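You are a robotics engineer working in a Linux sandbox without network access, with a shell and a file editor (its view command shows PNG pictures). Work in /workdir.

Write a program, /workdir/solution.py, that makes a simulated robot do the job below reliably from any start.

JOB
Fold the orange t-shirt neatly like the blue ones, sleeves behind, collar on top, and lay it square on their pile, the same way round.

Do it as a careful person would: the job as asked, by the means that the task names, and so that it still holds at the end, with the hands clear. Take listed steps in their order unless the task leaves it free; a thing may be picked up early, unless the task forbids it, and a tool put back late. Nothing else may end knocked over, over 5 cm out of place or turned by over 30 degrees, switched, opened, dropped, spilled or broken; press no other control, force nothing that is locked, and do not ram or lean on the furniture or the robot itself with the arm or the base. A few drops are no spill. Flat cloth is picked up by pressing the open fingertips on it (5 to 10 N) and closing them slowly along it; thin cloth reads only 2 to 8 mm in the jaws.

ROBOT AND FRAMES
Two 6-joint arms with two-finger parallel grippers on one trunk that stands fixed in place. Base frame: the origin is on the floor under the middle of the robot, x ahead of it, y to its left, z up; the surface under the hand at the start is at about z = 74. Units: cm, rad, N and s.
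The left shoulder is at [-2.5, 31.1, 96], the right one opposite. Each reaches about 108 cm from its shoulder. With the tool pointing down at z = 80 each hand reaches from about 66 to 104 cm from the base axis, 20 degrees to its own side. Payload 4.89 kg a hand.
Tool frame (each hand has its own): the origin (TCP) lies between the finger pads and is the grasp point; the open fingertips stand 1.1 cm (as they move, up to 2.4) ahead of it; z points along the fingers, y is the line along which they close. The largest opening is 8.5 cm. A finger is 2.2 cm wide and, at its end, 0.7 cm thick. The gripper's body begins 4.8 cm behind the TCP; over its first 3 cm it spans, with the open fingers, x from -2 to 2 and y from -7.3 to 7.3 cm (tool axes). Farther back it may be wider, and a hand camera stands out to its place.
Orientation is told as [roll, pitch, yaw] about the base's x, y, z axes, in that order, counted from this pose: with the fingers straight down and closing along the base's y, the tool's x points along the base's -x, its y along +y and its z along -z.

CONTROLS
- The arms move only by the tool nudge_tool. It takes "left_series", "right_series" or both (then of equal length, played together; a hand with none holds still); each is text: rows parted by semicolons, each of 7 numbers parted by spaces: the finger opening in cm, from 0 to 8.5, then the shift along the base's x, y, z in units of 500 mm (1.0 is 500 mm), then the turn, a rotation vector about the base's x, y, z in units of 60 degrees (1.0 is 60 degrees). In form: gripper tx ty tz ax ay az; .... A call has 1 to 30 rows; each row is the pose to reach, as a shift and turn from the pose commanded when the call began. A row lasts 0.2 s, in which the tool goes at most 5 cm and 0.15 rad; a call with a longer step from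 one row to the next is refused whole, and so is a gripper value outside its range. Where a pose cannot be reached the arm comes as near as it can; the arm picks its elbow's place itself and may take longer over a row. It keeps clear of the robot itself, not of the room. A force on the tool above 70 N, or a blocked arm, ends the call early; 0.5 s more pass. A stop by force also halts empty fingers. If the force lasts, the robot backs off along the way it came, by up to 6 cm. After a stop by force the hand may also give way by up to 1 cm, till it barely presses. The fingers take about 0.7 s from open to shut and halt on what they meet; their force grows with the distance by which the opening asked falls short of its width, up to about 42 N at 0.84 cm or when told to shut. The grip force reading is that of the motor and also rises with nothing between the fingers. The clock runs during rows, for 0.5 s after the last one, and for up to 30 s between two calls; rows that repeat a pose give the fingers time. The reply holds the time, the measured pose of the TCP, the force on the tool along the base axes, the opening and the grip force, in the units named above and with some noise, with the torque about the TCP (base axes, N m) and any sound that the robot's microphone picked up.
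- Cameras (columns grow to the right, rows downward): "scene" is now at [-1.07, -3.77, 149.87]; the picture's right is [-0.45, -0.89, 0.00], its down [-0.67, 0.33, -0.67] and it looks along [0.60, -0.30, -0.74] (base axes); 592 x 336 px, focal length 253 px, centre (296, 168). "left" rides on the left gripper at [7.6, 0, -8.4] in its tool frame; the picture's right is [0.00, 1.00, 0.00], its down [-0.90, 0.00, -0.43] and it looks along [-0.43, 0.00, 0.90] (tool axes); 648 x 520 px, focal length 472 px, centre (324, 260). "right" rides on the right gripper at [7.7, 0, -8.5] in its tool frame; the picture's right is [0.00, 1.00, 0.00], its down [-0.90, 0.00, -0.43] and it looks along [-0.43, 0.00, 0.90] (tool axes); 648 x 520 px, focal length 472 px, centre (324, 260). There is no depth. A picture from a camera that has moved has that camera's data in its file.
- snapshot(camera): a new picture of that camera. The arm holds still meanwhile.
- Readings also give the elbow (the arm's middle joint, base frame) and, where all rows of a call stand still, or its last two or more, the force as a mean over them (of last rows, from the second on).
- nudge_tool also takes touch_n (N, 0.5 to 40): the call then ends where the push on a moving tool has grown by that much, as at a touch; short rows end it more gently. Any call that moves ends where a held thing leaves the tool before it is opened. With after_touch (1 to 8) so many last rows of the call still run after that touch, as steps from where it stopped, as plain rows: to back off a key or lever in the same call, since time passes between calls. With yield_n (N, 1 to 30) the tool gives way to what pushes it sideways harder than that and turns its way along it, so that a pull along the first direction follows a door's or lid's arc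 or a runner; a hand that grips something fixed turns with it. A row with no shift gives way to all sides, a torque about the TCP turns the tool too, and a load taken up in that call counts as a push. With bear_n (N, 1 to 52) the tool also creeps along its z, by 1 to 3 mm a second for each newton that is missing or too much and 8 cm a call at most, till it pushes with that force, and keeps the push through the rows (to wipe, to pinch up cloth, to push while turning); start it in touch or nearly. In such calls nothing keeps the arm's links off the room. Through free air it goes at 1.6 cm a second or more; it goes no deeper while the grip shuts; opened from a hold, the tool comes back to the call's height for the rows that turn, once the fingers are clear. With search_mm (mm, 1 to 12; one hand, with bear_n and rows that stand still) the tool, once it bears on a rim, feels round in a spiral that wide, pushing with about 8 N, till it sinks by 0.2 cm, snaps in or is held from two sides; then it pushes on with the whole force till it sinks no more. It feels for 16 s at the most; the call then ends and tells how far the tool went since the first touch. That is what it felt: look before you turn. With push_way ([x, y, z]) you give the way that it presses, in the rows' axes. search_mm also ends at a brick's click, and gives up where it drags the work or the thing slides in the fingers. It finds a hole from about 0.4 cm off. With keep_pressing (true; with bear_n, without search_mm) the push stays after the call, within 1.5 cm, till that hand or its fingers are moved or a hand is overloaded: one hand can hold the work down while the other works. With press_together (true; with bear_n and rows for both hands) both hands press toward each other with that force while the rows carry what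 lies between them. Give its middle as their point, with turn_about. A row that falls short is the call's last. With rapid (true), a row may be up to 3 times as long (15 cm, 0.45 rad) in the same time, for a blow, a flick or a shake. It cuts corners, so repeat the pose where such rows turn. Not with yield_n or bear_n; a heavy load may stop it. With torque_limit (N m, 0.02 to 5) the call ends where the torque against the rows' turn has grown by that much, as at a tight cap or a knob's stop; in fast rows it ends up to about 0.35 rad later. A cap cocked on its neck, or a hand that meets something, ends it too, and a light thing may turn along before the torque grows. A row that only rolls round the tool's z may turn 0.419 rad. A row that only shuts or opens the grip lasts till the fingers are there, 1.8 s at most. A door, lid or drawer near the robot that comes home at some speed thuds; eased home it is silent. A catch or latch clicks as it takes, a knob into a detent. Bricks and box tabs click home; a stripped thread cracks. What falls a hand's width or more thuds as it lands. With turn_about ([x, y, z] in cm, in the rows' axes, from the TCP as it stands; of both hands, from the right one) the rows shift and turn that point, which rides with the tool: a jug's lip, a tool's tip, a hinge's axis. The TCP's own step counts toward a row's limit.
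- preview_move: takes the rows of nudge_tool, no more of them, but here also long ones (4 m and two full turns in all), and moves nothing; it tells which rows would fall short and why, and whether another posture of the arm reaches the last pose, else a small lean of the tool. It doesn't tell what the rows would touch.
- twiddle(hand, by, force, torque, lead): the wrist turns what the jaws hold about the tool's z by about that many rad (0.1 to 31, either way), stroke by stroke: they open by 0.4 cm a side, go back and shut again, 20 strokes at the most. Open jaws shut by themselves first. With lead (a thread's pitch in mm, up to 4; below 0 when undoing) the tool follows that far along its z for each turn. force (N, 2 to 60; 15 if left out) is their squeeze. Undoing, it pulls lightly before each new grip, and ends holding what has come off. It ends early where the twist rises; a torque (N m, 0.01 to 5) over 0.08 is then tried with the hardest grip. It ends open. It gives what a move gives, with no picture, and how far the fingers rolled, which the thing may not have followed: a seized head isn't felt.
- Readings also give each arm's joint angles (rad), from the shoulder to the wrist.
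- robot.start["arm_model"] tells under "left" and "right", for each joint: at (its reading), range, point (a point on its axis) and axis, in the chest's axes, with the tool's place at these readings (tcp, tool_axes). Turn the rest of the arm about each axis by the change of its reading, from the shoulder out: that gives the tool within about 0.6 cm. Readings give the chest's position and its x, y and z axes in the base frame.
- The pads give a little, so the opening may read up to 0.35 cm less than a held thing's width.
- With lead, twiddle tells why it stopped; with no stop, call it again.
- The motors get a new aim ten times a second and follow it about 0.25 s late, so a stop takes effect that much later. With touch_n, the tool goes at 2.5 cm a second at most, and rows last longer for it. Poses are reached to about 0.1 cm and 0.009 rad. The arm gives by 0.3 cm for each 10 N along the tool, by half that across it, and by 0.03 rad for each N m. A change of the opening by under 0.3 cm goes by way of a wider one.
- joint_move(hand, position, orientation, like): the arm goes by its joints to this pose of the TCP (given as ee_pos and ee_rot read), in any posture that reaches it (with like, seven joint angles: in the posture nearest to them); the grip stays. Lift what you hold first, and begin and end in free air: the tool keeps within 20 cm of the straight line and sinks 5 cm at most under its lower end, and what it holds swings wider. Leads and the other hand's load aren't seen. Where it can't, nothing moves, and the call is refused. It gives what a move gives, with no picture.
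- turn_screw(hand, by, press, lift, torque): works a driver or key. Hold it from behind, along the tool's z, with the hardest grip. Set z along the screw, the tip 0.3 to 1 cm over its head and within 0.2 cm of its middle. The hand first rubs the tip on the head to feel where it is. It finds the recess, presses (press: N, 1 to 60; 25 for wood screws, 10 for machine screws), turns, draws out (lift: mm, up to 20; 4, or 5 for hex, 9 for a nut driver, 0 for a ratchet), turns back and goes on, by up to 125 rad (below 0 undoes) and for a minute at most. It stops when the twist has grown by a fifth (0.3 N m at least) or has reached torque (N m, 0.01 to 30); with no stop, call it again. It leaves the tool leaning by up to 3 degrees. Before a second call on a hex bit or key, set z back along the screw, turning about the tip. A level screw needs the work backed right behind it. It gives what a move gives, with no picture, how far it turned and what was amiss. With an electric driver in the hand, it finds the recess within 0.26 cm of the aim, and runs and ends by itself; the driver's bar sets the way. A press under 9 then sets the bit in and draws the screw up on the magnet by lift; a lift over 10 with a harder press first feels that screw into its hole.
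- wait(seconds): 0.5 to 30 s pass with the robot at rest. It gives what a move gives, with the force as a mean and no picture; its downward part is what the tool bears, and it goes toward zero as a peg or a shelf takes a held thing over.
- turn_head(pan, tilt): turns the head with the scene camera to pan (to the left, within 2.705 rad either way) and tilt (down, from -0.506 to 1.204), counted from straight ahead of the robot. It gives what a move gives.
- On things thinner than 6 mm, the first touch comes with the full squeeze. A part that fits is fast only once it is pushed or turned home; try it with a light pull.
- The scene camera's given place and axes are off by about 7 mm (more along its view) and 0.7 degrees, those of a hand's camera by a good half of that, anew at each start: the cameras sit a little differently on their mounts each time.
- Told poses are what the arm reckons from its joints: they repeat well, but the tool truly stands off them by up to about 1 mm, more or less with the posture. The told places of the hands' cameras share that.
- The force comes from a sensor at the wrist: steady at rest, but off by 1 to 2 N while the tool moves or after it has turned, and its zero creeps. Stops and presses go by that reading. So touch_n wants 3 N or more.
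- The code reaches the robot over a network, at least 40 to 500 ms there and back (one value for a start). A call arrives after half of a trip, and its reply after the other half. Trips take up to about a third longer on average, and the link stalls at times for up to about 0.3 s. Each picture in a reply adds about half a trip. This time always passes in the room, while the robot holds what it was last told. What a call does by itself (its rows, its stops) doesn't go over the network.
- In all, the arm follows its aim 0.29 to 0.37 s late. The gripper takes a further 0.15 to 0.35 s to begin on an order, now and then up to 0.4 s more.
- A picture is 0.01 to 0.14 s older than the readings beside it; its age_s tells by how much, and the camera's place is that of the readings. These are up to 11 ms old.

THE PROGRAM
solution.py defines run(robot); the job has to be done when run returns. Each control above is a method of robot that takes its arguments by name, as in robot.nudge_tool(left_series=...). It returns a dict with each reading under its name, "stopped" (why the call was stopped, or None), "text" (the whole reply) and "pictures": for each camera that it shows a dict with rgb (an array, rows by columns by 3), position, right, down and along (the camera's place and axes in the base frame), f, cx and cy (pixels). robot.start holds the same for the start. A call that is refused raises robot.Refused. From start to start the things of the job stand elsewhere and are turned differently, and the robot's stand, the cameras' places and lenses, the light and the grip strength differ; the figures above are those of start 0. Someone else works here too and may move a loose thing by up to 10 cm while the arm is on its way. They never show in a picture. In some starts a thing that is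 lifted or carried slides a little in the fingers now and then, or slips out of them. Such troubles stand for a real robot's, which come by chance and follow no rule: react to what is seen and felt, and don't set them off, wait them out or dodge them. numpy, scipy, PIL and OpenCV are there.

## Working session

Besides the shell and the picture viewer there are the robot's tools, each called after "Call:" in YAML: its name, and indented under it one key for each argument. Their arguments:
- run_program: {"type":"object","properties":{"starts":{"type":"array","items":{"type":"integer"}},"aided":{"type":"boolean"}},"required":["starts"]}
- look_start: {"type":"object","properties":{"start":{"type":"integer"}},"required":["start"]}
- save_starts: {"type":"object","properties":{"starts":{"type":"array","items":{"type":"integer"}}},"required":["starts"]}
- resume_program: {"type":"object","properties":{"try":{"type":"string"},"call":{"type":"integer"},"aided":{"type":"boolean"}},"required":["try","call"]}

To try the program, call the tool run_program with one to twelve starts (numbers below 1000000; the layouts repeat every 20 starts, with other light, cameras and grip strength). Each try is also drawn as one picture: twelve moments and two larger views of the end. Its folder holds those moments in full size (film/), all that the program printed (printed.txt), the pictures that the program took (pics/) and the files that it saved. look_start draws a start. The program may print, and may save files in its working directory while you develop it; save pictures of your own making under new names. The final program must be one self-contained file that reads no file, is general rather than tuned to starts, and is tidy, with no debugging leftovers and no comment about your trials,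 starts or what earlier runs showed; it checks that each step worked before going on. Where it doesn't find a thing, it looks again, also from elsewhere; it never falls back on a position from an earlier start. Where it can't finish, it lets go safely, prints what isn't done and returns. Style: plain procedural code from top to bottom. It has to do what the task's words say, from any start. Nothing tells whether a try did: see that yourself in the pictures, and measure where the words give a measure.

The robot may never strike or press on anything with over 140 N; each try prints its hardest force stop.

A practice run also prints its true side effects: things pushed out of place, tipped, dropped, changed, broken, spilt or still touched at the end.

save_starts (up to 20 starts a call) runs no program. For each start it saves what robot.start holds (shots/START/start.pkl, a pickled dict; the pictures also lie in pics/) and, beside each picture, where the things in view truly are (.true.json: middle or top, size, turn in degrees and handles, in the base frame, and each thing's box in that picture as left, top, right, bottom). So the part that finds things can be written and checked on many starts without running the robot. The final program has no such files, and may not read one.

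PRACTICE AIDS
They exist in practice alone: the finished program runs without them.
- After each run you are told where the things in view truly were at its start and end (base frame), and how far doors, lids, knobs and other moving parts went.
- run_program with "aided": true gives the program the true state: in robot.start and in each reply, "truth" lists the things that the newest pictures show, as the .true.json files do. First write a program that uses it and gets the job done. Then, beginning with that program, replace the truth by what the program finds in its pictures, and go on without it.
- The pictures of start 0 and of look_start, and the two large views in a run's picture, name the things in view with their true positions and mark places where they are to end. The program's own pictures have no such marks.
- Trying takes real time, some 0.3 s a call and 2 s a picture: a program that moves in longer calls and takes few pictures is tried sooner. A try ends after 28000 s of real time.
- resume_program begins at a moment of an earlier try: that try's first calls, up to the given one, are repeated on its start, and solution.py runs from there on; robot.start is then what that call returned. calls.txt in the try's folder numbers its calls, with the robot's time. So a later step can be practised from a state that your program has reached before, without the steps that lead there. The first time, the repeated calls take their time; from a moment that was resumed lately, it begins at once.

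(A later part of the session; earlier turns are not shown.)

```bash
cd /workdir; ls; ls dev; wc -l solution.py; cat solution.py
```

```text
dev
pics
runs
shots
solution.py
start0
build.py
dbg.py
e1.py
e2.py
e3.py
e4.py
e5.py
fit1.py
fit2.py
fit3.py
fit4.py
geo.py
geo2.py
k1.py
layouts.py
lib0.py
lib1.py
m1.py
mock.py
old
old_p3_015.py
old_p4_015.py
p0_head.py
p1_motion.py
p2_vision.py
p3_steps.py
p4_pile.py
rooms.pkl
s1.py
s2.py
s3.py
s4.py
sheet.py
show.py
t1.py
t2.py
t3.py
tops.py
v1.py
variants.py
vis.py
x_full.py
x_push.py
x_run.py
889 solution.py
"""Open a crumpled orange t-shirt, fold it like the blue ones and put it on their pile.

Lengths are in cm and angles in degrees, in the robot's base frame.
"""
import cv2
import numpy as np
from scipy.optimize import least_squares
from scipy.spatial import cKDTree
from scipy.spatial.transform import Rotation

TABLE, SHELF = 74.0, 134.0
PILE_TOP = 3.9
HANDS = ("left", "right")
SIDE = {"left": 1, "right": -1}

# Arms: wrist centre to TCP, wrist link, sideways offset, and the usable length of the two long links.
TOOL, WRIST, OFFSET, REACH = 24.2, 10.0, 13.4, 80.0
TIP = 2.4

# Half of the flat shirt's outline as (up from the hem, out from the middle), from the neck to the hem.
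HALF_SHIRT = np.array([(62.8, 0), (63.3, 4.5), (65, 7.9), (63.4, 9.5), (57.5, 21), (52.5, 29.5), (46.5, 37),
                       (36.8, 28.3), (40, 23.5), (0, 23.5), (0, 0)])

# Plan views cover this part of the base frame, with so many pixels to the cm.
PLAN_FROM, PLAN_TO, PLAN_SCALE = np.array([10.0, -135.0]), np.array([125.0, 35.0]), 5

# The robot, its newest reading, and the finger openings last asked for.
now = {}

# What has been seen of the table and of the other things on it.
room = {"shelf": np.inf}


# ---------------------------------------------------------------- geometry

def unit(v):
    return np.asarray(v, float) / np.linalg.norm(v)


def way(angle):
    return np.array([np.cos(np.radians(angle)), np.sin(np.radians(angle))])


def heading(v):
    return np.degrees(np.arctan2(v[1], v[0]))


def wrap(angle, period=360):
    return (angle + period / 2) % period - period / 2


def axes(angle):
    """Rows: the direction at this angle and the one to its left."""
    return np.array([way(angle), way(angle + 90)])


def above(xy, height):
    return np.array([xy[0], xy[1], TABLE + height])


def on(box, along, across):
    """A point in a box's own axes. A box is a middle, the heading of its length, a length and a width."""
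    return box[0] + np.array([along, across]) @ axes(box[1])


def within(box, points):
    """Points told along and across a box."""
    return (points - box[0]) @ axes(box[1]).T


def carried(points, box, moved):
    """Where points go that ride with a box."""
    return within(box, points) @ axes(moved[1]) + moved[0]

# ---------------------------------------------------------------- moving

class Trouble(Exception):
    """A step did not work."""


def ask(control, **arguments):
    now["reading"] = getattr(now["robot"], control)(**arguments)
    return now["reading"]


def leaning(angle, toward):
    """The turn that makes downward fingers point by this angle toward a heading."""
    return Rotation.from_rotvec(np.radians(angle) * np.r_[way(toward - 90), 0])


def yawed(angle):
    return Rotation.from_euler("z", angle, degrees=True)


def pointing(turn):
    return turn.apply([0, 0, -1])


def pose_of(hand):
    """A pose is the place of the closed fingertips, the hand's turn from fingers down, and its opening."""
    turn = Rotation.from_euler("xyz", now["reading"][hand + "_ee_rot"])
    return np.array(now["reading"][hand + "_ee_pos"]) + TIP * pointing(turn), turn, now["opening"][hand]


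def tip_of(hand):
    return pose_of(hand)[0]


def arm_heading(hand, point):
    out = point[:2] - now["base"][hand][:2]
    return heading(out) + SIDE[hand] * np.degrees(np.arcsin(OFFSET / max(np.linalg.norm(out), OFFSET)))


def extension(hand, tip, along):
    """How far the two long links must span to put the fingertips there, pointing along this way."""
    wrist = tip - (TOOL + TIP) * along
    normal = np.r_[way(arm_heading(hand, wrist) + 90), 0]
    span = wrist - WRIST * unit(np.cross(along, normal)) - now["base"][hand]
    return np.linalg.norm(span - normal * (span @ normal))


def within_reach(hand, tip, turn, toward=None):
    """The turn, leaned outward by as much as the arm needs to put the fingertips there and to miss the shelf."""
    toward = arm_heading(hand, tip) if toward is None else toward
    tried = []
    for lean in range(0, int(min(52 + 2 * (tip[2] - TABLE), 90)), 2):
        leaned = leaning(lean, toward) * turn
        wrist = tip - (TOOL + TIP) * pointing(leaned)
        at_shelf = max(0, min(wrist[0] + 13 - room["shelf"], wrist[2] + 13 - SHELF))
        tried.append((extension(hand, tip, pointing(leaned)) + 100 * at_shelf, lean, leaned))
        if tried[-1][0] < REACH:
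            break
    return min(tried)[2]


def pose(hand, xy, height, yaw, opening=None, least=0, toward=None):
    """The pose with the fingertips at a place over the table, leaning outward by at least so much."""
    tip = above(xy, height)
    toward = arm_heading(hand, tip) if toward is None else toward
    return tip, within_reach(hand, tip, leaning(least, toward) * yawed(yaw), toward), opening


def shifted(hand, by, opening=None):
    tip, turn, _ = pose_of(hand)
    return tip + by, within_reach(hand, tip + by, turn), opening


def series(first, poses):
    rows = []
    for tip, turn, opening in poses:
        shift = tip - TIP * pointing(turn) - first[0] + TIP * pointing(first[1])
        row = [opening, *(shift / 50), *((turn * first[1].inv()).as_rotvec() / np.radians(60))]
        rows.append(" ".join(f"{value:.5f}" for value in row))
    return "; ".join(rows)


def play(rows, **options):
    """Send each hand through its poses, one to a row."""
    rows = {hand: [pose_of(hand)] + poses for hand, poses in rows.items()}
    for i in range(0, max(map(len, rows.values())) - 1, 30):
        texts = {hand + "_series": series(poses[i], poses[i + 1:i + 31]) for hand, poses in rows.items()}
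        stopped = ask("nudge_tool", **texts, **options)["stopped"]
        if stopped and "touch_n" in options:
            return
        if stopped:
            raise Trouble(stopped)


def travel(ways, step=4.6, rest=0, **options):
    """Move the hands in step through their lists of poses, in straight lines."""
    rows = {hand: [pose_of(hand)] for hand in ways}
    for i in range(max(map(len, ways.values()))):
        legs = {}
        for hand, poses in ways.items():
            (tip, turn, opening), goal = rows[hand][-1], poses[min(i, len(poses) - 1)]
            legs[hand] = (tip, turn, goal[0] - tip, (goal[1] * turn.inv()).as_rotvec(),
                          opening if goal[2] is None else goal[2])
        count = max(1 + int(max(np.linalg.norm(leg[2]) / step, np.linalg.norm(leg[3]) / 0.14)) for leg in legs.values())
        for hand, (tip, turn, shift, twist, opening) in legs.items():
            rows[hand] += [(tip + part * shift, Rotation.from_rotvec(part * twist) * turn, opening)
                           for part in np.arange(1, count + 1) / count]
    for hand in ways:
        now["opening"][hand] = rows[hand][-1][2]
    play({hand: poses[1:] + poses[-1:] * rest for hand, poses in rows.items()}, **options)
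    for hand in ways:
        if not options and np.linalg.norm(tip_of(hand) - rows[hand][-1][0]) > 4:
            note(now["reading"]["text"][:300].replace('\n', ' '), rows[hand][-1][0])
            raise Trouble(f"the {hand} hand fell short")


def force_zero(*hands):
    """The highest push along the fingers that these hands read while they touch nothing."""
    return max(-pointing(pose_of(hand)[1]) @ now["reading"][hand + "_contact_force"] for hand in hands)


def pinch(spots, opening, surface=0.0, tilt=0, even=False):
    """Press on the cloth and gather it at a spot: from both sides if even, else one finger sweeps in from the edge.

    For each hand: the spot, the heading along which the fingers close on it, and roughly the yaw wanted.
    """
    ways, rows = {}, {}
    sweep = 0 if even else opening / 2
    for hand, (spot, inward, near) in spots.items():
        yaw = near + wrap(inward + 90 - near, 180)
        outward = arm_heading(hand, spot)
        tip = above(spot - sweep * way(inward), surface + 0.6)
        turn = within_reach(hand, above(spot, -1), leaning(tilt, inward) * yawed(yaw), outward + wrap(yaw - outward, 180))
        tip[2] += 1.1 * abs(turn.apply([1, 0, 0])[2])
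        ways[hand] = [(tip + [0, 0, 10], within_reach(hand, tip + [0, 0, 10], turn), opening)]
        ways[hand] += [(tip + [0, 0, up], turn, None) for up in (3, 1, 0)]
    travel({hand: poses[:2] for hand, poses in ways.items()}, rest=2)
    zero = force_zero(*spots)
    travel({hand: poses[2:] for hand, poses in ways.items()})
    for hand, (_, inward, _) in spots.items():
        tip, turn, _ = pose_of(hand)
        creep, along = turn.apply([0.2, 0, 0]), np.r_[sweep * way(inward), 0]
        parts = np.r_[np.zeros(4), np.linspace(0, 1, 10), 1, 1]
        rows[hand] = [(tip + part * along + (1 - k % 2) * creep, turn, opening * (1 - part))
                      for k, part in enumerate(parts)]
        now["opening"][hand] = 0.0
    play(rows, bear_n=float(np.clip(7 + zero, 1, 40)))
    log('pinch', zero)


def holds(hand):
    return now["opening"][hand] == 0 and now["reading"][hand + "_width"] > 0.08


def check_hold(*hands):
    for hand in hands:
        if not holds(hand):
            raise Trouble(f"the {hand} hand holds no cloth")


def stretch(most=8.0, force=4):
    """Draw the hands apart till the cloth is taut; gives the distance between them."""
    apart = unit(tip_of("left") - tip_of("right"))
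    travel({hand: [shifted(hand, SIDE[hand] * most * apart)] for hand in HANDS}, step=0.5, touch_n=force)
    check_hold(*HANDS)
    return np.linalg.norm(tip_of("left") - tip_of("right"))


def let_go(outward, opening=4.0):
    """Open each hand toward the cloth's edge, given as a heading, and lift it off."""
    steps = [(0.25, 0), (1.0, 0), (1.8, 0), (2.1, 0.2), (2.3, 1.5), (2.3, 10)]
    travel({hand: [shifted(hand, np.r_[out * way(angle), up], opening) for out, up in steps]
            for hand, angle in outward.items()})



# ---------------------------------------------------------------- seeing

def plan_view(picture, height=0.4):
    """The picture projected on a level plane (rows along x, columns along y), with the table made mid grey."""
    xs, ys = (np.arange(a, b, 1 / PLAN_SCALE, dtype=np.float32) for a, b in zip(PLAN_FROM, PLAN_TO))
    eye = picture["position"]
    u, v, depth = (np.add.outer((xs - eye[0]) * a[0], (ys - eye[1]) * a[1] + (TABLE + height - eye[2]) * a[2])
                   for a in (picture["right"], picture["down"], picture["along"]))
    zoom = picture["f"] / np.maximum(depth, 0.01)
    view = cv2.remap(cv2.GaussianBlur(picture["rgb"].astype(np.float32), (0, 0), 0.7),
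                     np.float32(u * zoom + picture["cx"] - 0.5), np.float32(v * zoom + picture["cy"] - 0.5),
                     cv2.INTER_LINEAR)
    some = view[::6, ::6].reshape(-1, 3)
    grey = some[(some.min(1) > 40) & (some.max(1) < 1.6 * some.min(1))]
    return view * np.float32(128 / np.median(grey, 0)) if len(grey) > 20 else view


def colour_mask(view, colour):
    r, g, b = cv2.split(view + 6)
    if colour == "orange":
        mask = (r > 1.6 * g) & (r > 1.9 * b) & (r > 40)
    elif colour == "blue":
        mask = (b > 1.4 * r) & (b > 1.15 * g) & (b > 28) & (g < 140)
    else:
        mask = (g > 1.2 * r) & (g > 1.15 * b) & (g > 35)
    return cv2.morphologyEx(np.uint8(mask), cv2.MORPH_OPEN, np.ones((3, 3)))


def outline(view, *colours, least=60):
    """The border of the largest patch of these colours, as points in order; None if there is no such patch."""
    gap = 15 if "green" in colours else 1 + 2 * len(colours)
    mask = np.max([colour_mask(view, colour) for colour in colours], 0)
    mask = cv2.morphologyEx(mask, cv2.MORPH_CLOSE, np.ones((gap, gap)))
    borders = cv2.findContours(mask, cv2.RETR_EXTERNAL, cv2.CHAIN_APPROX_NONE)[0]
    border = max(borders, key=cv2.contourArea, default=None)
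    if border is None or cv2.contourArea(border) < least * PLAN_SCALE ** 2:
        return None
    return border[:, 0, ::-1] / PLAN_SCALE + PLAN_FROM


def pixels(points):
    return np.int32(np.round((points - PLAN_FROM) * PLAN_SCALE))


def touching(mask, points, within):
    """For each point, whether it is this near to the mask."""
    size = 1 + 2 * int(within * PLAN_SCALE)
    return cv2.dilate(np.uint8(mask), np.ones((size, size)))[tuple(pixels(points).T)] > 0


def depth_in(border, points):
    """How far each point lies inside a border; below zero outside it."""
    border = np.float32(border[::4])
    return np.array([cv2.pointPolygonTest(border, tuple(point), True) for point in points])


def area(points):
    return cv2.contourArea(np.float32(points))


def middle(points):
    m = cv2.moments(np.float32(points))
    return np.array([m["m10"], m["m01"]]) / m["m00"]


def farthest(points, direction, band=0.4):
    reach = points @ unit(direction)
    best = points[reach.argmax()]
    return points[(reach > reach.max() - band) & (np.linalg.norm(points - best, axis=1) < 3)].mean(0)


def polyline(corners, step=0.5):
    run = np.r_[0, np.cumsum(np.linalg.norm(np.diff(corners, axis=0), axis=1))]
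    at = np.arange(0, run[-1], step)
    return np.c_[np.interp(at, run, corners[:, 0]), np.interp(at, run, corners[:, 1])]


def find_collar(border, half_width=19):
    """Match the shape of neck and shoulders: the point between the collar's tips, the way it faces, the misfit."""
    top = HALF_SHIRT[:7] - [HALF_SHIRT[2, 0], 0]
    shape = polyline(np.r_[top[:0:-1] * [1, -1], top])
    shape = shape[abs(shape[:, 1]) < half_width]
    tree = cKDTree(border)
    even = polyline(np.r_[border, border[:1]][::3], 1.0)
    guesses = []
    for a, b in zip(even, np.roll(even, -17, 0)):
        centre, angle = (a + b) / 2, heading(b - a) + 90
        if cv2.pointPolygonTest(np.float32(even), tuple(centre + 5 * way(angle)), False) > 0:
            angle += 180
        guesses.append([*centre, angle])

    def gaps(pose):
        return tree.query(shape @ axes(pose[2]) + pose[:2])[0]

    guesses.sort(key=lambda pose: np.mean(gaps(pose) ** 2))
    best = min((least_squares(gaps, pose, diff_step=1e-3, x_scale=[1, 1, 5], max_nfev=20) for pose in guesses[:4]),
               key=lambda fit: fit.cost)
    return best.x[:2], wrap(best.x[2]), np.sqrt(np.mean(best.fun ** 2))


def find_print(view, border):
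    """The points of the pale print on the shirt's chest; None if it is not in sight."""
    inside = np.zeros(view.shape[:2], np.uint8)
    cv2.fillPoly(inside, [pixels(border)[:, ::-1].copy()], 1)
    inside = cv2.erode(inside, np.ones((15, 15))) > 0
    red, green, _ = np.median(view[inside], 0)
    pale = np.argwhere(inside & (view[..., 1] > 1.55 * green) & (view[..., 0] > 0.9 * red))
< truncated lines 410-625 >
... if hand in holding else 6.0 for hand in HANDS}
    travel({hand: [shifted(hand, [0, 0, 0.5], openings[hand])] for hand in HANDS}, rest=4)
    travel({hand: [shifted(hand, [0, 0, max(0, TABLE + 20 - tip_of(hand)[2])])] for hand in HANDS})
    if not holding:
        return None
    hand, front, left = holding[0], room["front"], room["left"]
    first, last = np.array([min(front + 43, 70), left - 14]), np.array([max(front + 13, 42), left - 36])
    yaw = -15 - 45 * SIDE[hand]
    travel({"left": [parked()]} if hand == "right" else {"right": [pose("right", (38, left - 78), 50, 0)]})
    travel({hand: [pose(hand, last + [6, 0], 50, yaw, least=30), pose(hand, first, 70, yaw, least=45),
                   pose(hand, last, 36, yaw), pose(hand, last, 7, yaw)]})
    let_go({hand: 90 * SIDE[hand]}, 6)
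    log('put down')
    return heading(first - last)


def open_out(toward):
    """Lay the shirt face down with its neck and shoulders flat; gives the collar's place and the way it faces."""
    border = overview("orange", 1.5)[1]
    for _ in range(V['rounds']):
        try:
            take_tip(border, toward)
            lay_out_diagonally()
            toward = 180
        except Trouble as trouble:
            print("Opening the shirt again:", trouble)
            log('trouble', trouble); peek()
            toward = put_down()
        view, border = overview("orange")
        place, facing, misfit = find_collar(border)
        log('collar', place, facing, misfit * 10, area(border), find_print(view, border) is not None)
        if misfit < 0.5 and abs(wrap(facing + 145)) < 25 and find_print(view, border) is None:
            return place, facing
    raise Trouble("the shirt does not open out")


# ---------------------------------------------------------------- folding

def shoulder_edge(across):
    return np.interp(abs(across), HALF_SHIRT[:7, 1], HALF_SHIRT[:7, 0])


def strip_place():
    """Where the long strip is to lie, slanting as far as the left arm allows: its collar and the way that faces."""
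    for angle in range(52, 91, 2):
        u, v = axes(angle)
        x = max(room["front"] + 2, 33) + 65 * u[0] - 14 * v[0]
        edge = polyline(np.array([(-40, 14), (-3, 14), (0, 8), (0, -8)])) @ axes(angle) + [x, 0]
        y = max(y for y in np.arange(-40, 3, 0.5) + room["left"] if cKDTree(room["rag"]).query(edge + [0, y])[0].min() > 2.5)
        if np.linalg.norm(np.array([x, y]) - 6 * u - 14 * v - now["base"]["left"][:2]) < 106.5:
            break
    return np.array([x, y]), angle


def hang_by_fold_line(collar, line):
    """End with the left hand at the shoulder and the right hand at the hem, this far from the shirt's middle."""
    empty = {"left": -line, "right": 20}
    for bite in (3, 4):
        if empty:
            pinch({hand: (on(collar, shoulder_edge(across) - 65 - bite, across), collar[1] + 180, -60)
                   for hand, across in empty.items()}, opening=2 * bite - 2)
            empty = {hand: across for hand, across in empty.items() if not holds(hand)}
    check_hold(*HANDS)
    x, y = max(room["front"] + 3, 37), room["left"] - 15

    def held_at(ahead, height, least=0):
        return {"left": pose("left", (x + ahead, y), height, -150, least=least),
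                "right": pose("right", (x + ahead, y - 19.7 - line), height - 4, -90, least=least)}

    lifted = {"left": pose("left", tip_of("left")[:2] + 3, 15, -110), "right": shifted("right", [3, 3, 15])}
    together(lifted, held_at(8, 55), held_at(0, 64), rest=4)
    check_hold(*HANDS)
    together(held_at(25, 42, 25), held_at(46, 24, 30), step=3.5)
    travel({"right": [shifted("right", by, 8.5) for by in ([1, 0, 0.5], [2, 0, 1], [2.5, 0, 2], [0, 0, 5])]
            + [pose("right", (x + 3, y - 15), 42, 0)]})
    border = seen(outline(plan_view(picture_from("right")), "orange"), "the hem")
    hem = border[border[:, 0] < border[:, 0].min() + 12]
    log('hem', hem[:, 1].min(), hem[:, 1].max())
    if np.ptp(hem[:, 1]) < 33:
        raise Trouble("the hem does not lie open")
    side = (hem[:, 1].min() + hem[:, 1].max()) / 2 + line + 0.5 - V['taper']
    pinch({"right": (np.array([border[abs(border[:, 1] - side) < 1, 0].min() + 2.8, side]), 90, 0)}, opening=5, even=True)
    check_hold(*HANDS)
    return [{"left": pose("left", (x + 38, y), 38, -150, least=30), "right": pose("right", (x + 4, y - 14), 14, 10)},
            pair(np.array([x + 18, y - 13]), 40, 52, 42, (-50, 40))]


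def fold_sides(collar):
    """Lower the shirt, hung from one fold line, in a zigzag that puts both sides under; gives its box and outline."""
    width = pile_box()[3]
    line, top, roll = width / 2 - V['dB'], width - V['dtop'], 40
    lift = hang_by_fold_line(collar, line)
    length = shoulder_edge(line) - 3
    place, angle = strip_place()
    end = on((place, angle), (length + 2.8) / 2 - 65, line + 1)

    def held_at(across, height, span, roll=0):
        poses = pair(end + across * way(angle + 90), angle, span, height, (angle - 90, angle))
        taper = -V['taper'] * min(across, 0) / top * np.r_[way(angle + 90), -1]
        return {"left": (poses["left"][0], leaning(roll, angle - 90) * poses["left"][1], None),
                "right": (poses["right"][0] + taper, *poses["right"][1:])}

    together(*lift, held_at(3.5, 52, length - 4))
    span = stretch(4, 3.5)
    log('span', span - length)
    span = np.clip(span, length - 0.5, length + 2.5)
    together(held_at(2.3 - top, top + 4.2, span), held_at(-1.2 - top, top, span), step=2.5)
    together(held_at(-10.5, 15, span - 1, roll / 2), held_at(0, 2.5, span - V['slack'], roll), step=2.5)
    check_hold(*HANDS)
    steps = {"left": [(0.1, 0), (0.3, 0), (1.0, -0.5), (2, -1), (3.5, -1), (4.5, 0), (4.5, 10)],
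             "right": [(0.1, 0), (0.2, 0), (0.3, 0), (0.4, 0), (1.0, 0.5), (2, 2), (2, 10)]}
    travel({hand: [shifted(hand, np.r_[SIDE[hand] * out * way(angle), up], 4) for out, up in steps[hand]] for hand in HANDS})
    view = overview("orange", 1.0)[0]
    box, border = shirt_in(view, angle)
    log('strip', *box)
    insist(faults_of(view, (*box[:3], box[3] + 1), border, 67))
    return box, border


def fold_in_half(box, border):
    """Lift the strip at its middle and tuck the hem's half under; gives the folded shirt's box and outline."""
    angle, length = box[1], pile_box()[2] + 1
    local, line = within(box, border), box[2] / 2 - length
    edges = local[abs(local[:, 0] - line) < 1.5, 1]
    spots = {"left": on(box, line, edges.max() - 2.3), "right": on(box, line, edges.min() + 2.3)}
    centre, span = (spots["left"] + spots["right"]) / 2, np.ptp(edges) - 4.1

    def held_at(along, height, across=0):
        return pair(on((centre, angle), along, across), angle + 90, span, height, (angle - 90,) * 2)

    together({"left": pose("left", spots["left"] + [6, 22], 18, angle - 90), "right": held_at(0, 18)["right"]})
    pinch({hand: (spots[hand], angle, angle - 90) for hand in HANDS}, opening=6, surface=0.4, even=True)
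    check_hold(*HANDS)
    for end in range(V['end'], 5):
        x, y = spots["left"] + end * way(angle)
        if x > 39 + 0.3 * max(0, -50 - y) and np.linalg.norm([x, y] - now["base"]["left"][:2]) < 107:
            break
    together(held_at(15, 21, -V['d']), held_at(end + 41.5, 23, -V['d']), held_at(end + 13, 18), held_at(end + 4.5, 10),
             held_at(end, 2.5), step=3)
    check_hold(*HANDS)
    steps = [(0.2, 0, 0), (0.5, 0, 0), (1, 0, 0), (1.5, 0.2, 0), (1.5, 2, 0), (1.5, 4, 0), (0, 4, 7)]
    travel({hand: [shifted(hand, np.r_[-out * way(angle), up] - back * pointing(pose_of(hand)[1]), 4.5)
                   for out, back, up in steps] for hand in HANDS})
    view = plan_view(look_down_at(centre + (end + length / 2 - 2) * way(angle)), 1.8)
    box, border = shirt_in(view, angle)
    log('package', *box)
    insist(faults_of(view, box, border, length))
    return box, border


# ---------------------------------------------------------------- onto the pile

def corner_of(box, inside):
    """A point on the diagonal through the box's near right corner."""
    return on(box, 0.76 * inside - box[2] / 2, 0.65 * inside - box[3] / 2)


def towing_path(box, goal):
    """The way of the corner that tows the shirt to a goal box, its headings on the way, and the last steering angle.

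    The shirt follows its corner like a trailer whose axle lies a little beyond its middle.
    """
    grip = corner_of(box, 3.1)
    diagonal = heading(within(box, grip)) - 2
    axle = 1.3 * np.linalg.norm(grip - box[0])

    def curve(first, last, length):
        steering = np.linspace(first, last, 24)
        turns = np.degrees(np.sin(np.radians(steering)) * length / 24 / axle)
        angles = box[1] + np.cumsum(turns)
        return grip + np.cumsum(way(angles - turns / 2 + diagonal + steering).T, 0) * length / 24, angles

    def misfit(guess):
        path, angles = curve(*guess)
        centre = carried(box[0], (grip, box[1]), (path[-1], angles[-1]))
        return np.r_[centre - goal[0], 0.3 * (angles[-1] - goal[1]), 0.003 * guess[:2]]

    best = least_squares(misfit, [-10, -10, 1 + np.linalg.norm(goal[0] - box[0])], bounds=([-45, -45, 0], [45, 45, 200])).x
    return *curve(*best), best[1]


def swung(box, spot, turn):
    """Where the pile goes when a finger that presses on this spot turns it."""
    pivot = box[0] - 270 * (spot - box[0]) / np.sum((spot - box[0]) ** 2)
    return (carried(box[0], (pivot, 0), (pivot, turn)), box[1] + turn, *box[2:])


def swing_plan(box, border):
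    """The spot on the pile and the least turn that allow a gentle tow and leave room round the shirt."""
    pile = pile_box()
    for across in (0, 4, 8, 11):
        spot = on(pile, pile[2] / 2 - 4 - across / 8, across)
        for turn in range(0, 56, 2):
            goal = swung(pile, spot, turn)
            gaps = (abs(within(goal, np.r_[border, [corner_of(box, -2)]])) - np.array(goal[2:]) / 2).max(1)
            if gaps.min() < 1.5 or gaps[-1] < 3.5:
                break
            if towing_path(box, goal)[2] > V['last']:
                note('swing', across, turn, gaps.min(), gaps[-1])
                return spot, turn
    note('swing', across, turn, 'tight')
    return spot, turn - 2


def turn_pile_toward(box, border):
    """Press on the pile near its collar and draw that end toward the folded shirt."""
    look_at_pile()
    pile = pile_box()
    room.setdefault("home", pile)
    spot, turn = swing_plan(box, border)
    if turn < 4:
        return
    travel({"right": [pose("right", spot, height, 0, 0.0) for height in (14, PILE_TOP + 1)]}, rest=2)
    zero = force_zero("right")
    travel({"right": [pose("right", spot, PILE_TOP - 0.2, 0)]})
    spots = [carried(spot, pile, swung(pile, spot, part)) for part in np.arange(-6, turn + 6, 2).clip(0, turn + 1)]
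    play({"right": [pose("right", point, PILE_TOP - 0.2, 0, 0.0) for point in spots]}, bear_n=float(np.clip(9 + zero, 1, 40)))
    log('swung', zero)
    travel({"right": [shifted("right", [0, 0, 10])]})
    room["pile"] = carried(room["pile"], pile, swung(pile, spot, turn))
    log('expected', *pile_box())
    look_at_pile()


def tow(box, lift):
    """Take the folded shirt by its near right corner and draw it, that corner raised, on to the pile."""
    grip = corner_of(box, 4.9)
    surface = 0.4 + PILE_TOP * (depth_in(room["pile"], [grip])[0] > 0)
    path, angles, last = towing_path(box, pile_box())
    path[:, 1] = np.maximum(path[:, 1], room["wall"] + 7)
    note('steering', last, path[-1], angles[-1])
    for _ in range(2):
        if not holds("right"):
            pinch({"right": (grip, box[1] + 35, -10)}, opening=6, surface=surface, tilt=12)
    check_hold("right")
    left_to_go = np.linalg.norm(path - path[-1], axis=1)
    heights = np.interp(left_to_go, [0, 1.5, 4.5, 16, 30, 48, 62], [PILE_TOP + 1.5, PILE_TOP + 4, lift, lift, V['entry'], V['entry'], 5])
    poses = [pose("right", point, height, angle - 55) for point, height, angle in zip(path, heights, angles)]
    stride = max(V['stride'], int(36 / (1 + left_to_go[0])))
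    travel({"right": [pose("right", grip, heights[0] - 1, box[1] - 55)] + poses[::-stride][::-1]})
    check_hold("right")
    let_go({"right": angles[-1] - 145}, 5)


def push_pile_home():
    """Push the pile low on its near or left side, along the line that takes it back to where it stood."""
    pile, home = pile_box(), room["home"]
    shift, turn = home[0] - pile[0], home[1] - pile[1]
    slant = wrap(heading(shift) - pile[1] - turn / 2 + 45) - 45
    side, depth, half = (0, pile[2] / 2, pile[3] / 2) if slant > -45 else (-90, pile[3] / 2, pile[2] / 2)
    slant = np.radians(np.clip(slant - side, -35, 35))
    aside = -(170 * np.radians(turn) / np.linalg.norm(shift) + depth * np.sin(slant)) / np.cos(slant)
    aside = np.clip(aside, 5 - half, half - 5)

    def station(part, gap, height):
        toward = pile[1] + side + part * turn
        spot = on((pile[0] + part * shift, toward), -depth - gap, aside)
        return pose("right", spot, height, toward + 90 if side else toward, 0.0, 28 if side else 8, toward)

    travel({"right": [station(0, 5, 12), station(0, 5, 2), station(0, 4, 0.5)]})
    travel({"right": [station(part, 1.2, 0.5) for part in (0, 0.3, 0.65, 1)]}, step=1.2)
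    log('pushed', side, np.degrees(slant), aside)
    travel({"right": [station(1, 3, 0.5), station(1, 6, 12)]})
    room["pile"] = carried(room["pile"], pile, home)


def pile_is_home():
    pile = pile_box()
    home = room.get("home", pile)
    return np.linalg.norm(home[0] - pile[0]) < 3 and abs(home[1] - pile[1]) < 10


def look_at_result():
    """The shirt's box on the pile, and what is amiss with it."""
    view = plan_view(look_at_pile(), PILE_TOP + 1.5)
    pile = pile_box()
    box, border = shirt_in(view, pile[1])
    faults = faults_of(view, box, border, pile[2] + 1)
    signs = np.array([(1, 1), (1, -1), (-1, 1), (-1, -1)]) / 2
    off = within(pile, np.array([on(box, *sign * box[2:]) for sign in signs])) - signs * pile[2:]
    log('end', within(pile, box[0]), box[1] - pile[1], box[2], box[3], abs(off).max())
    return box, faults + ["it is not square on the pile"] * bool(abs(off).max() > 2.5)


def lay_on_pile(box, border):
    turn_pile_toward(box, border)
    for lift in (V['lift'], 15, 17):
        tow(box, lift)
        box, faults = look_at_result()
        if within(pile_box(), box[0]) @ way(38) < 1.8:
            break
    for _ in range(3):
        if not pile_is_home():
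            push_pile_home()
            faults = look_at_result()[1]
    insist(faults)
    return faults


def start_over():
    toward = put_down()
    if toward is None:
        take_tip(overview("orange", 1.5)[1], 180)
        toward = put_down()
    return toward

def trial():
    survey()
    lay_on_pile(*fold_in_half(*fold_sides(open_out(None))))

def run(robot):
    begin(robot)
    try:
        trial()
    except Exception as e:
        import traceback
        note(traceback.format_exc()[-700:]); log('trouble'); peek()
```

Call:
run_program:
  starts: [40,41,42,43,44,45,47,48,49,51,52,56]
  aided: true

```text
start 40: the program ran to its end; ended at 188 s after 67 calls; force stops 0; side effects: none; picture: runs/019_start40/film.png
truly, at the start (base frame, cm): orange t-shirt middle [54.3, -30.1, 78.4], its own corners (two of the hem, then the upper outer ends) [[44.9, -29.7, 74.4], [55.6, -28.4, 74.2], [44.6, -41.8, 75.2], [48.3, -23.3, 74.1]], the middle of its top edge [64.9, -34.8, 74.4], 12% lying open; green rag middle [67.7, 2.6, 76.1], its own corners [[68.2, 8.7, 74.2], [59.5, 5.1, 74.2], [75.1, 4.7, 76.4], [77.9, 3.9, 74.1]], 24% lying open
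truly, at the end (base frame, cm): orange t-shirt middle [48.8, -88.0, 79.2], its own corners (two of the hem, then the upper outer ends) [[60.5, -84.4, 78.9], [63.7, -91.2, 79.2], [56.3, -87.7, 79.3], [56.0, -93.7, 79.1]], the middle of its top edge [67.3, -83.7, 78.1], 28% lying open; rusty roadside barrier middle [65.5, 31.3, 75.2], turned -86.0 degrees; folded blue t-shirt middle [51.5, -89.8, 76.9], turned -82.0 degrees

start 41: the program ran to its end; ended at 206 s after 67 calls; force stops 0; side effects: none; picture: runs/019_start41/film.png
truly, at the start (base frame, cm): orange t-shirt middle [49.5, -25.3, 78.4], its own corners (two of the hem, then the upper outer ends) [[40.5, -22.5, 74.4], [51.2, -23.9, 74.2], [37.2, -34.1, 75.2], [45.4, -17.1, 74.1]], the middle of its top edge [58.5, -32.5, 74.4], 12% lying open; folded blue t-shirt middle [51.0, -82.7, 76.9], turned -86.0 degrees; green rag middle [67.7, 7.6, 76.1], its own corners [[68.1, 13.7, 74.2], [59.5, 10.1, 74.2], [75.1, 9.7, 76.4], [77.9, 8.9, 74.1]], 24% lying open; folded blue t-shirt middle [52.6, -81.7, 74.9], turned -88.0 degrees
truly, at the end (base frame, cm): orange t-shirt middle [49.9, -82.7, 79.4], its own corners (two of the hem, then the upper outer ends) [[63.3, -78.5, 78.3], [58.9, -89.6, 80.1], [57.3, -82.4, 79.4], [55.9, -87.8, 81.0]], the middle of its top edge [70.1, -80.5, 78.4], 31% lying open; folded blue t-shirt middle [50.3, -82.7, 76.9], turned -87.0 degrees; rusty roadside barrier middle [65.5, 36.3, 75.2], turned -86.0 degrees

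start 42: the program ran to its end; ended at 69 s after 26 calls; force stops 0; side effects: work tee is still touched; picture: runs/019_start42/film.png
truly, at the start (base frame, cm): orange t-shirt middle [59.8, -34.7, 78.4], its own corners (two of the hem, then the upper outer ends) [[50.4, -35.8, 74.5], [60.9, -32.8, 74.2], [52.1, -47.8, 75.2], [52.8, -28.9, 74.1]], the middle of its top edge [71.0, -37.7, 74.4], 12% lying open; green rag middle [72.7, 2.6, 76.1], its own corners [[73.2, 8.7, 74.2], [64.5, 5.1, 74.2], [80.1, 4.7, 76.4], [82.9, 3.9, 74.1]], 24% lying open; folded blue t-shirt middle [58.2, -85.6, 76.9], turned -94.0 degrees; folded blue t-shirt middle [59.8, -85.8, 74.9], turned -96.0 degrees
truly, at the end (base frame, cm): orange t-shirt middle [78.4, -36.4, 74.9], its own corners (two of the hem, then the upper outer ends) [[77.4, -15.1, 75.5], [65.0, -25.4, 75.6], [88.8, -74.7, 75.3], [50.8, -20.8, 74.8]], the middle of its top edge [65.4, -55.4, 74.2], 53% lying open; folded blue t-shirt middle [59.8, -85.8, 74.9], turned -96.0 degrees; folded blue t-shirt middle [58.2, -85.6, 76.9], turned -94.0 degrees

start 43: the program ran to its end; ended at 184 s after 67 calls; force stops 0; side effects: none; picture: runs/019_start43/film.png
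truly, at the start (base frame, cm): orange t-shirt middle [52.2, -22.6, 78.4], its own corners (two of the hem, then the upper outer ends) [[42.8, -21.7, 74.4], [53.6, -20.9, 74.2], [42.0, -33.8, 75.2], [46.5, -15.5, 74.1]], the middle of its top edge [62.5, -27.8, 74.4], 12% lying open; green rag middle [62.7, 7.6, 76.1], its own corners [[63.1, 13.7, 74.2], [54.5, 10.1, 74.2], [70.1, 9.7, 76.4], [72.9, 8.9, 74.1]], 24% lying open
truly, at the end (base frame, cm): orange t-shirt middle [48.0, -82.6, 79.4], its own corners (two of the hem, then the upper outer ends) [[58.0, -86.8, 80.1], [57.3, -91.2, 79.2], [52.9, -83.7, 79.6], [54.6, -90.2, 80.3]], the middle of its top edge [66.6, -82.5, 77.9], 29% lying open; rusty roadside barrier middle [60.5, 36.3, 75.2], turned -86.0 degrees; green rag middle [63.0, 7.8, 76.0], its own corners [[63.0, 14.3, 74.1], [54.5, 10.1, 74.2], [72.4, 8.2, 76.1], [73.2, 9.4, 74.1]], 26% lying open; folded blue t-shirt middle [47.7, -83.7, 76.9], turned -95.0 degrees

start 44: the program ran to its end; ended at 72 s after 26 calls; force stops 0; side effects: work tee is still touched; picture: runs/019_start44/film.png
truly, at the start (base frame, cm): orange t-shirt middle [47.0, -30.1, 78.4], its own corners (two of the hem, then the upper outer ends) [[37.7, -31.8, 74.4], [47.9, -28.1, 74.2], [40.1, -43.7, 75.2], [39.6, -24.8, 74.1]], the middle of its top edge [58.3, -32.3, 74.4], 12% lying open; green rag middle [57.7, 7.6, 76.1], its own corners [[58.1, 13.7, 74.2], [49.5, 10.1, 74.2], [65.1, 9.7, 76.4], [67.9, 8.9, 74.1]], 24% lying open
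truly, at the end (base frame, cm): orange t-shirt middle [64.9, -31.0, 75.0], its own corners (two of the hem, then the upper outer ends) [[64.1, -11.7, 75.6], [51.4, -19.5, 74.8], [71.3, -68.6, 74.8], [39.4, -13.5, 74.1]], the middle of its top edge [50.9, -48.7, 74.2], 50% lying open; folded blue t-shirt middle [43.9, -79.4, 74.9], turned -81.0 degrees; folded blue t-shirt middle [42.6, -80.8, 76.9], turned -79.0 degrees

start 45: the program ran to its end; ended at 195 s after 64 calls; force stops 0; side effects: none; picture: runs/019_start45/film.png
truly, at the start (base frame, cm): orange t-shirt middle [54.7, -27.7, 78.4], its own corners (two of the hem, then the upper outer ends) [[45.3, -27.3, 74.4], [56.0, -26.0, 74.2], [45.0, -39.4, 75.2], [48.7, -20.9, 74.1]], the middle of its top edge [65.3, -32.4, 74.4], 12% lying open; folded blue t-shirt middle [53.6, -69.4, 76.9], turned -100.0 degrees; folded blue t-shirt middle [55.1, -69.2, 74.9], turned -102.0 degrees; green rag middle [67.7, 12.6, 76.1], its own corners [[68.1, 18.7, 74.2], [59.5, 15.1, 74.2], [75.1, 14.7, 76.4], [77.9, 13.9, 74.1]], 24% lying open
truly, at the end (base frame, cm): orange t-shirt middle [49.8, -65.9, 79.3], its own corners (two of the hem, then the upper outer ends) [[59.7, -59.3, 78.5], [59.2, -68.6, 79.2], [55.8, -64.8, 79.1], [57.2, -69.8, 80.3]], the middle of its top edge [69.1, -62.6, 78.4], 30% lying open; folded blue t-shirt middle [50.7, -67.2, 76.9], turned -87.0 degrees; folded blue t-shirt middle [52.6, -66.1, 74.9], turned -89.0 degrees; green rag middle [68.4, 13.3, 76.0], its own corners [[69.5, 21.2, 74.8], [60.5, 15.6, 74.1], [77.2, 13.8, 76.3], [78.1, 14.3, 74.1]], 26% lying open

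start 47: the program ran to its end; ended at 194 s after 67 calls; force stops 0; side effects: none; picture: runs/019_start47/film.png
truly, at the start (base frame, cm): orange t-shirt middle [60.4, -31.0, 78.4], its own corners (two of the hem, then the upper outer ends) [[51.1, -32.7, 74.4], [61.2, -29.0, 74.2], [53.6, -44.6, 75.2], [53.0, -25.7, 74.1]], the middle of its top edge [71.7, -33.2, 74.4], 12% lying open; green rag middle [67.7, 7.6, 76.1], its own corners [[68.1, 13.7, 74.2], [59.5, 10.1, 74.2], [75.1, 9.7, 76.4], [77.9, 8.9, 74.1]], 24% lying open; folded blue t-shirt middle [52.7, -82.2, 76.9], turned -99.0 degrees
truly, at the end (base frame, cm): orange t-shirt middle [49.8, -79.6, 79.2], its own corners (two of the hem, then the upper outer ends) [[62.7, -79.0, 78.6], [61.5, -85.3, 78.3], [57.0, -81.9, 79.9], [54.3, -84.4, 80.5]], the middle of its top edge [69.8, -81.3, 78.4], 29% lying open; folded blue t-shirt middle [51.6, -81.6, 76.9], turned -101.0 degrees; rusty roadside barrier middle [65.5, 36.3, 75.2], turned -86.0 degrees

start 48: the program ran to its end; ended at 66 s after 26 calls; force stops 0; side effects: work tee is still touched; picture: runs/019_start48/film.png
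truly, at the start (base frame, cm): orange t-shirt middle [48.2, -32.2, 78.4], its own corners (two of the hem, then the upper outer ends) [[38.8, -33.2, 74.4], [49.2, -30.3, 74.2], [40.3, -45.2, 75.2], [41.2, -26.3, 74.1]], the middle of its top edge [59.3, -35.3, 74.4], 12% lying open; green rag middle [57.7, 7.6, 76.1], its own corners [[58.1, 13.7, 74.2], [49.5, 10.1, 74.2], [65.1, 9.7, 76.4], [67.9, 8.9, 74.1]], 24% lying open; folded blue t-shirt middle [41.5, -84.5, 76.9], turned -95.0 degrees
truly, at the end (base frame, cm): orange t-shirt middle [63.9, -31.7, 74.9], its own corners (two of the hem, then the upper outer ends) [[65.8, -4.9, 74.2], [50.2, -20.9, 75.3], [71.1, -69.7, 74.9], [37.1, -15.6, 74.4]], the middle of its top edge [50.7, -50.4, 74.2], 52% lying open; folded blue t-shirt middle [43.2, -84.8, 74.9], turned -98.0 degrees; folded blue t-shirt middle [41.5, -84.5, 76.9], turned -95.0 degrees

start 49: the program ran to its end; ended at 76 s after 26 calls; force stops 0; side effects: none; picture: runs/019_start49/film.png
truly, at the start (base frame, cm): orange t-shirt middle [56.2, -40.0, 78.4], its own corners (two of the hem, then the upper outer ends) [[47.0, -38.2, 74.4], [57.8, -38.4, 74.2], [45.0, -50.2, 75.2], [51.3, -32.3, 74.1]], the middle of its top edge [66.0, -46.1, 74.4], 12% lying open; green rag middle [67.7, -7.4, 76.1], its own corners [[68.2, -1.3, 74.2], [59.5, -4.9, 74.2], [75.2, -5.3, 76.4], [77.9, -6.1, 74.1]], 24% lying open; rusty roadside barrier middle [65.5, 21.3, 75.2], turned -86.0 degrees
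truly, at the end (base frame, cm): orange t-shirt middle [74.1, -45.5, 74.9], its own corners (two of the hem, then the upper outer ends) [[72.3, -20.3, 74.8], [60.8, -33.4, 75.5], [81.5, -83.0, 75.2], [48.0, -28.7, 75.1]], the middle of its top edge [59.7, -63.8, 74.2], 52% lying open

start 51: the program ran to its end; ended at 184 s after 67 calls; force stops 0; side effects: none; picture: runs/019_start51/film.png
truly, at the start (base frame, cm): orange t-shirt middle [53.6, -43.1, 78.4], its own corners (two of the hem, then the upper outer ends) [[44.1, -43.5, 74.4], [54.7, -41.2, 74.2], [45.0, -55.6, 75.2], [47.0, -36.8, 74.1]], the middle of its top edge [64.5, -46.8, 74.4], 12% lying open; green rag middle [62.7, -2.4, 76.1], its own corners [[63.2, 3.7, 74.2], [54.5, 0.1, 74.2], [70.2, -0.3, 76.4], [72.9, -1.1, 74.1]], 24% lying open; rusty roadside barrier middle [60.5, 26.3, 75.2], turned -86.0 degrees
truly, at the end (base frame, cm): orange t-shirt middle [44.8, -88.5, 79.2], its own corners (two of the hem, then the upper outer ends) [[57.6, -87.1, 79.2], [57.6, -91.0, 78.8], [52.5, -91.5, 79.6], [52.6, -90.1, 79.0]], the middle of its top edge [63.8, -85.5, 78.4], 30% lying open; rusty roadside barrier middle [60.5, 26.3, 75.2], turned -86.0 degrees; folded blue t-shirt middle [46.8, -90.0, 76.9], turned -84.0 degrees

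start 52: the program ran to its end; ended at 200 s after 70 calls; force stops 0; side effects: none; picture: runs/019_start52/film.png
truly, at the start (base frame, cm): orange t-shirt middle [55.7, -36.8, 78.4], its own corners (two of the hem, then the upper outer ends) [[46.3, -35.6, 74.4], [57.1, -35.2, 74.2], [45.1, -47.7, 75.2], [50.3, -29.5, 74.1]], the middle of its top edge [65.8, -42.3, 74.4], 12% lying open; green rag middle [67.7, 2.6, 76.1], its own corners [[68.2, 8.7, 74.2], [59.5, 5.1, 74.2], [75.1, 4.7, 76.4], [77.9, 3.9, 74.1]], 24% lying open
truly, at the end (base frame, cm): orange t-shirt middle [50.3, -89.5, 79.3], its own corners (two of the hem, then the upper outer ends) [[59.3, -88.4, 78.7], [58.1, -100.4, 79.1], [55.3, -88.5, 79.6], [56.7, -94.1, 80.0]], the middle of its top edge [71.2, -88.9, 78.0], 31% lying open; rusty roadside barrier middle [65.5, 31.3, 75.2], turned -86.0 degrees; folded blue t-shirt middle [52.0, -90.0, 76.9], turned -87.0 degrees

start 56: the program ran to its end; ended at 188 s after 62 calls; force stops 0; side effects: tee pile was pushed out of place; work tee is still touched; picture: runs/019_start56/film.png
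truly, at the start (base frame, cm): orange t-shirt middle [47.7, -31.2, 78.4], its own corners (two of the hem, then the upper outer ends) [[38.2, -31.6, 74.4], [48.8, -29.3, 74.2], [39.1, -43.7, 75.2], [41.1, -24.9, 74.1]], the middle of its top edge [58.6, -34.9, 74.4], 12% lying open; green rag middle [62.7, 7.6, 76.1], its own corners [[63.1, 13.7, 74.2], [54.5, 10.1, 74.2], [70.1, 9.7, 76.4], [72.9, 8.9, 74.1]], 24% lying open; folded blue t-shirt middle [46.3, -84.4, 76.9], turned -96.0 degrees; folded blue t-shirt middle [47.9, -84.7, 74.9], turned -99.0 degrees
truly, at the end (base frame, cm): orange t-shirt middle [68.5, -25.5, 75.7], its own corners (two of the hem, then the upper outer ends) [[75.9, -24.2, 74.1], [75.7, -29.2, 74.1], [74.2, -21.1, 76.2], [78.4, -21.6, 74.6]], the middle of its top edge [78.2, -8.3, 74.2], 28% lying open; folded blue t-shirt middle [46.0, -74.7, 74.9], turned -73.0 degrees; rusty roadside barrier middle [60.5, 36.3, 75.2], turned -86.0 degrees; folded blue t-shirt middle [45.0, -75.2, 76.9], turned -70.0 degrees; green rag middle [62.8, 7.8, 75.9], its own corners [[63.1, 14.0, 74.1], [54.5, 10.1, 74.2], [71.8, 8.7, 76.1], [73.0, 9.5, 74.1]], 25% lying open
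```

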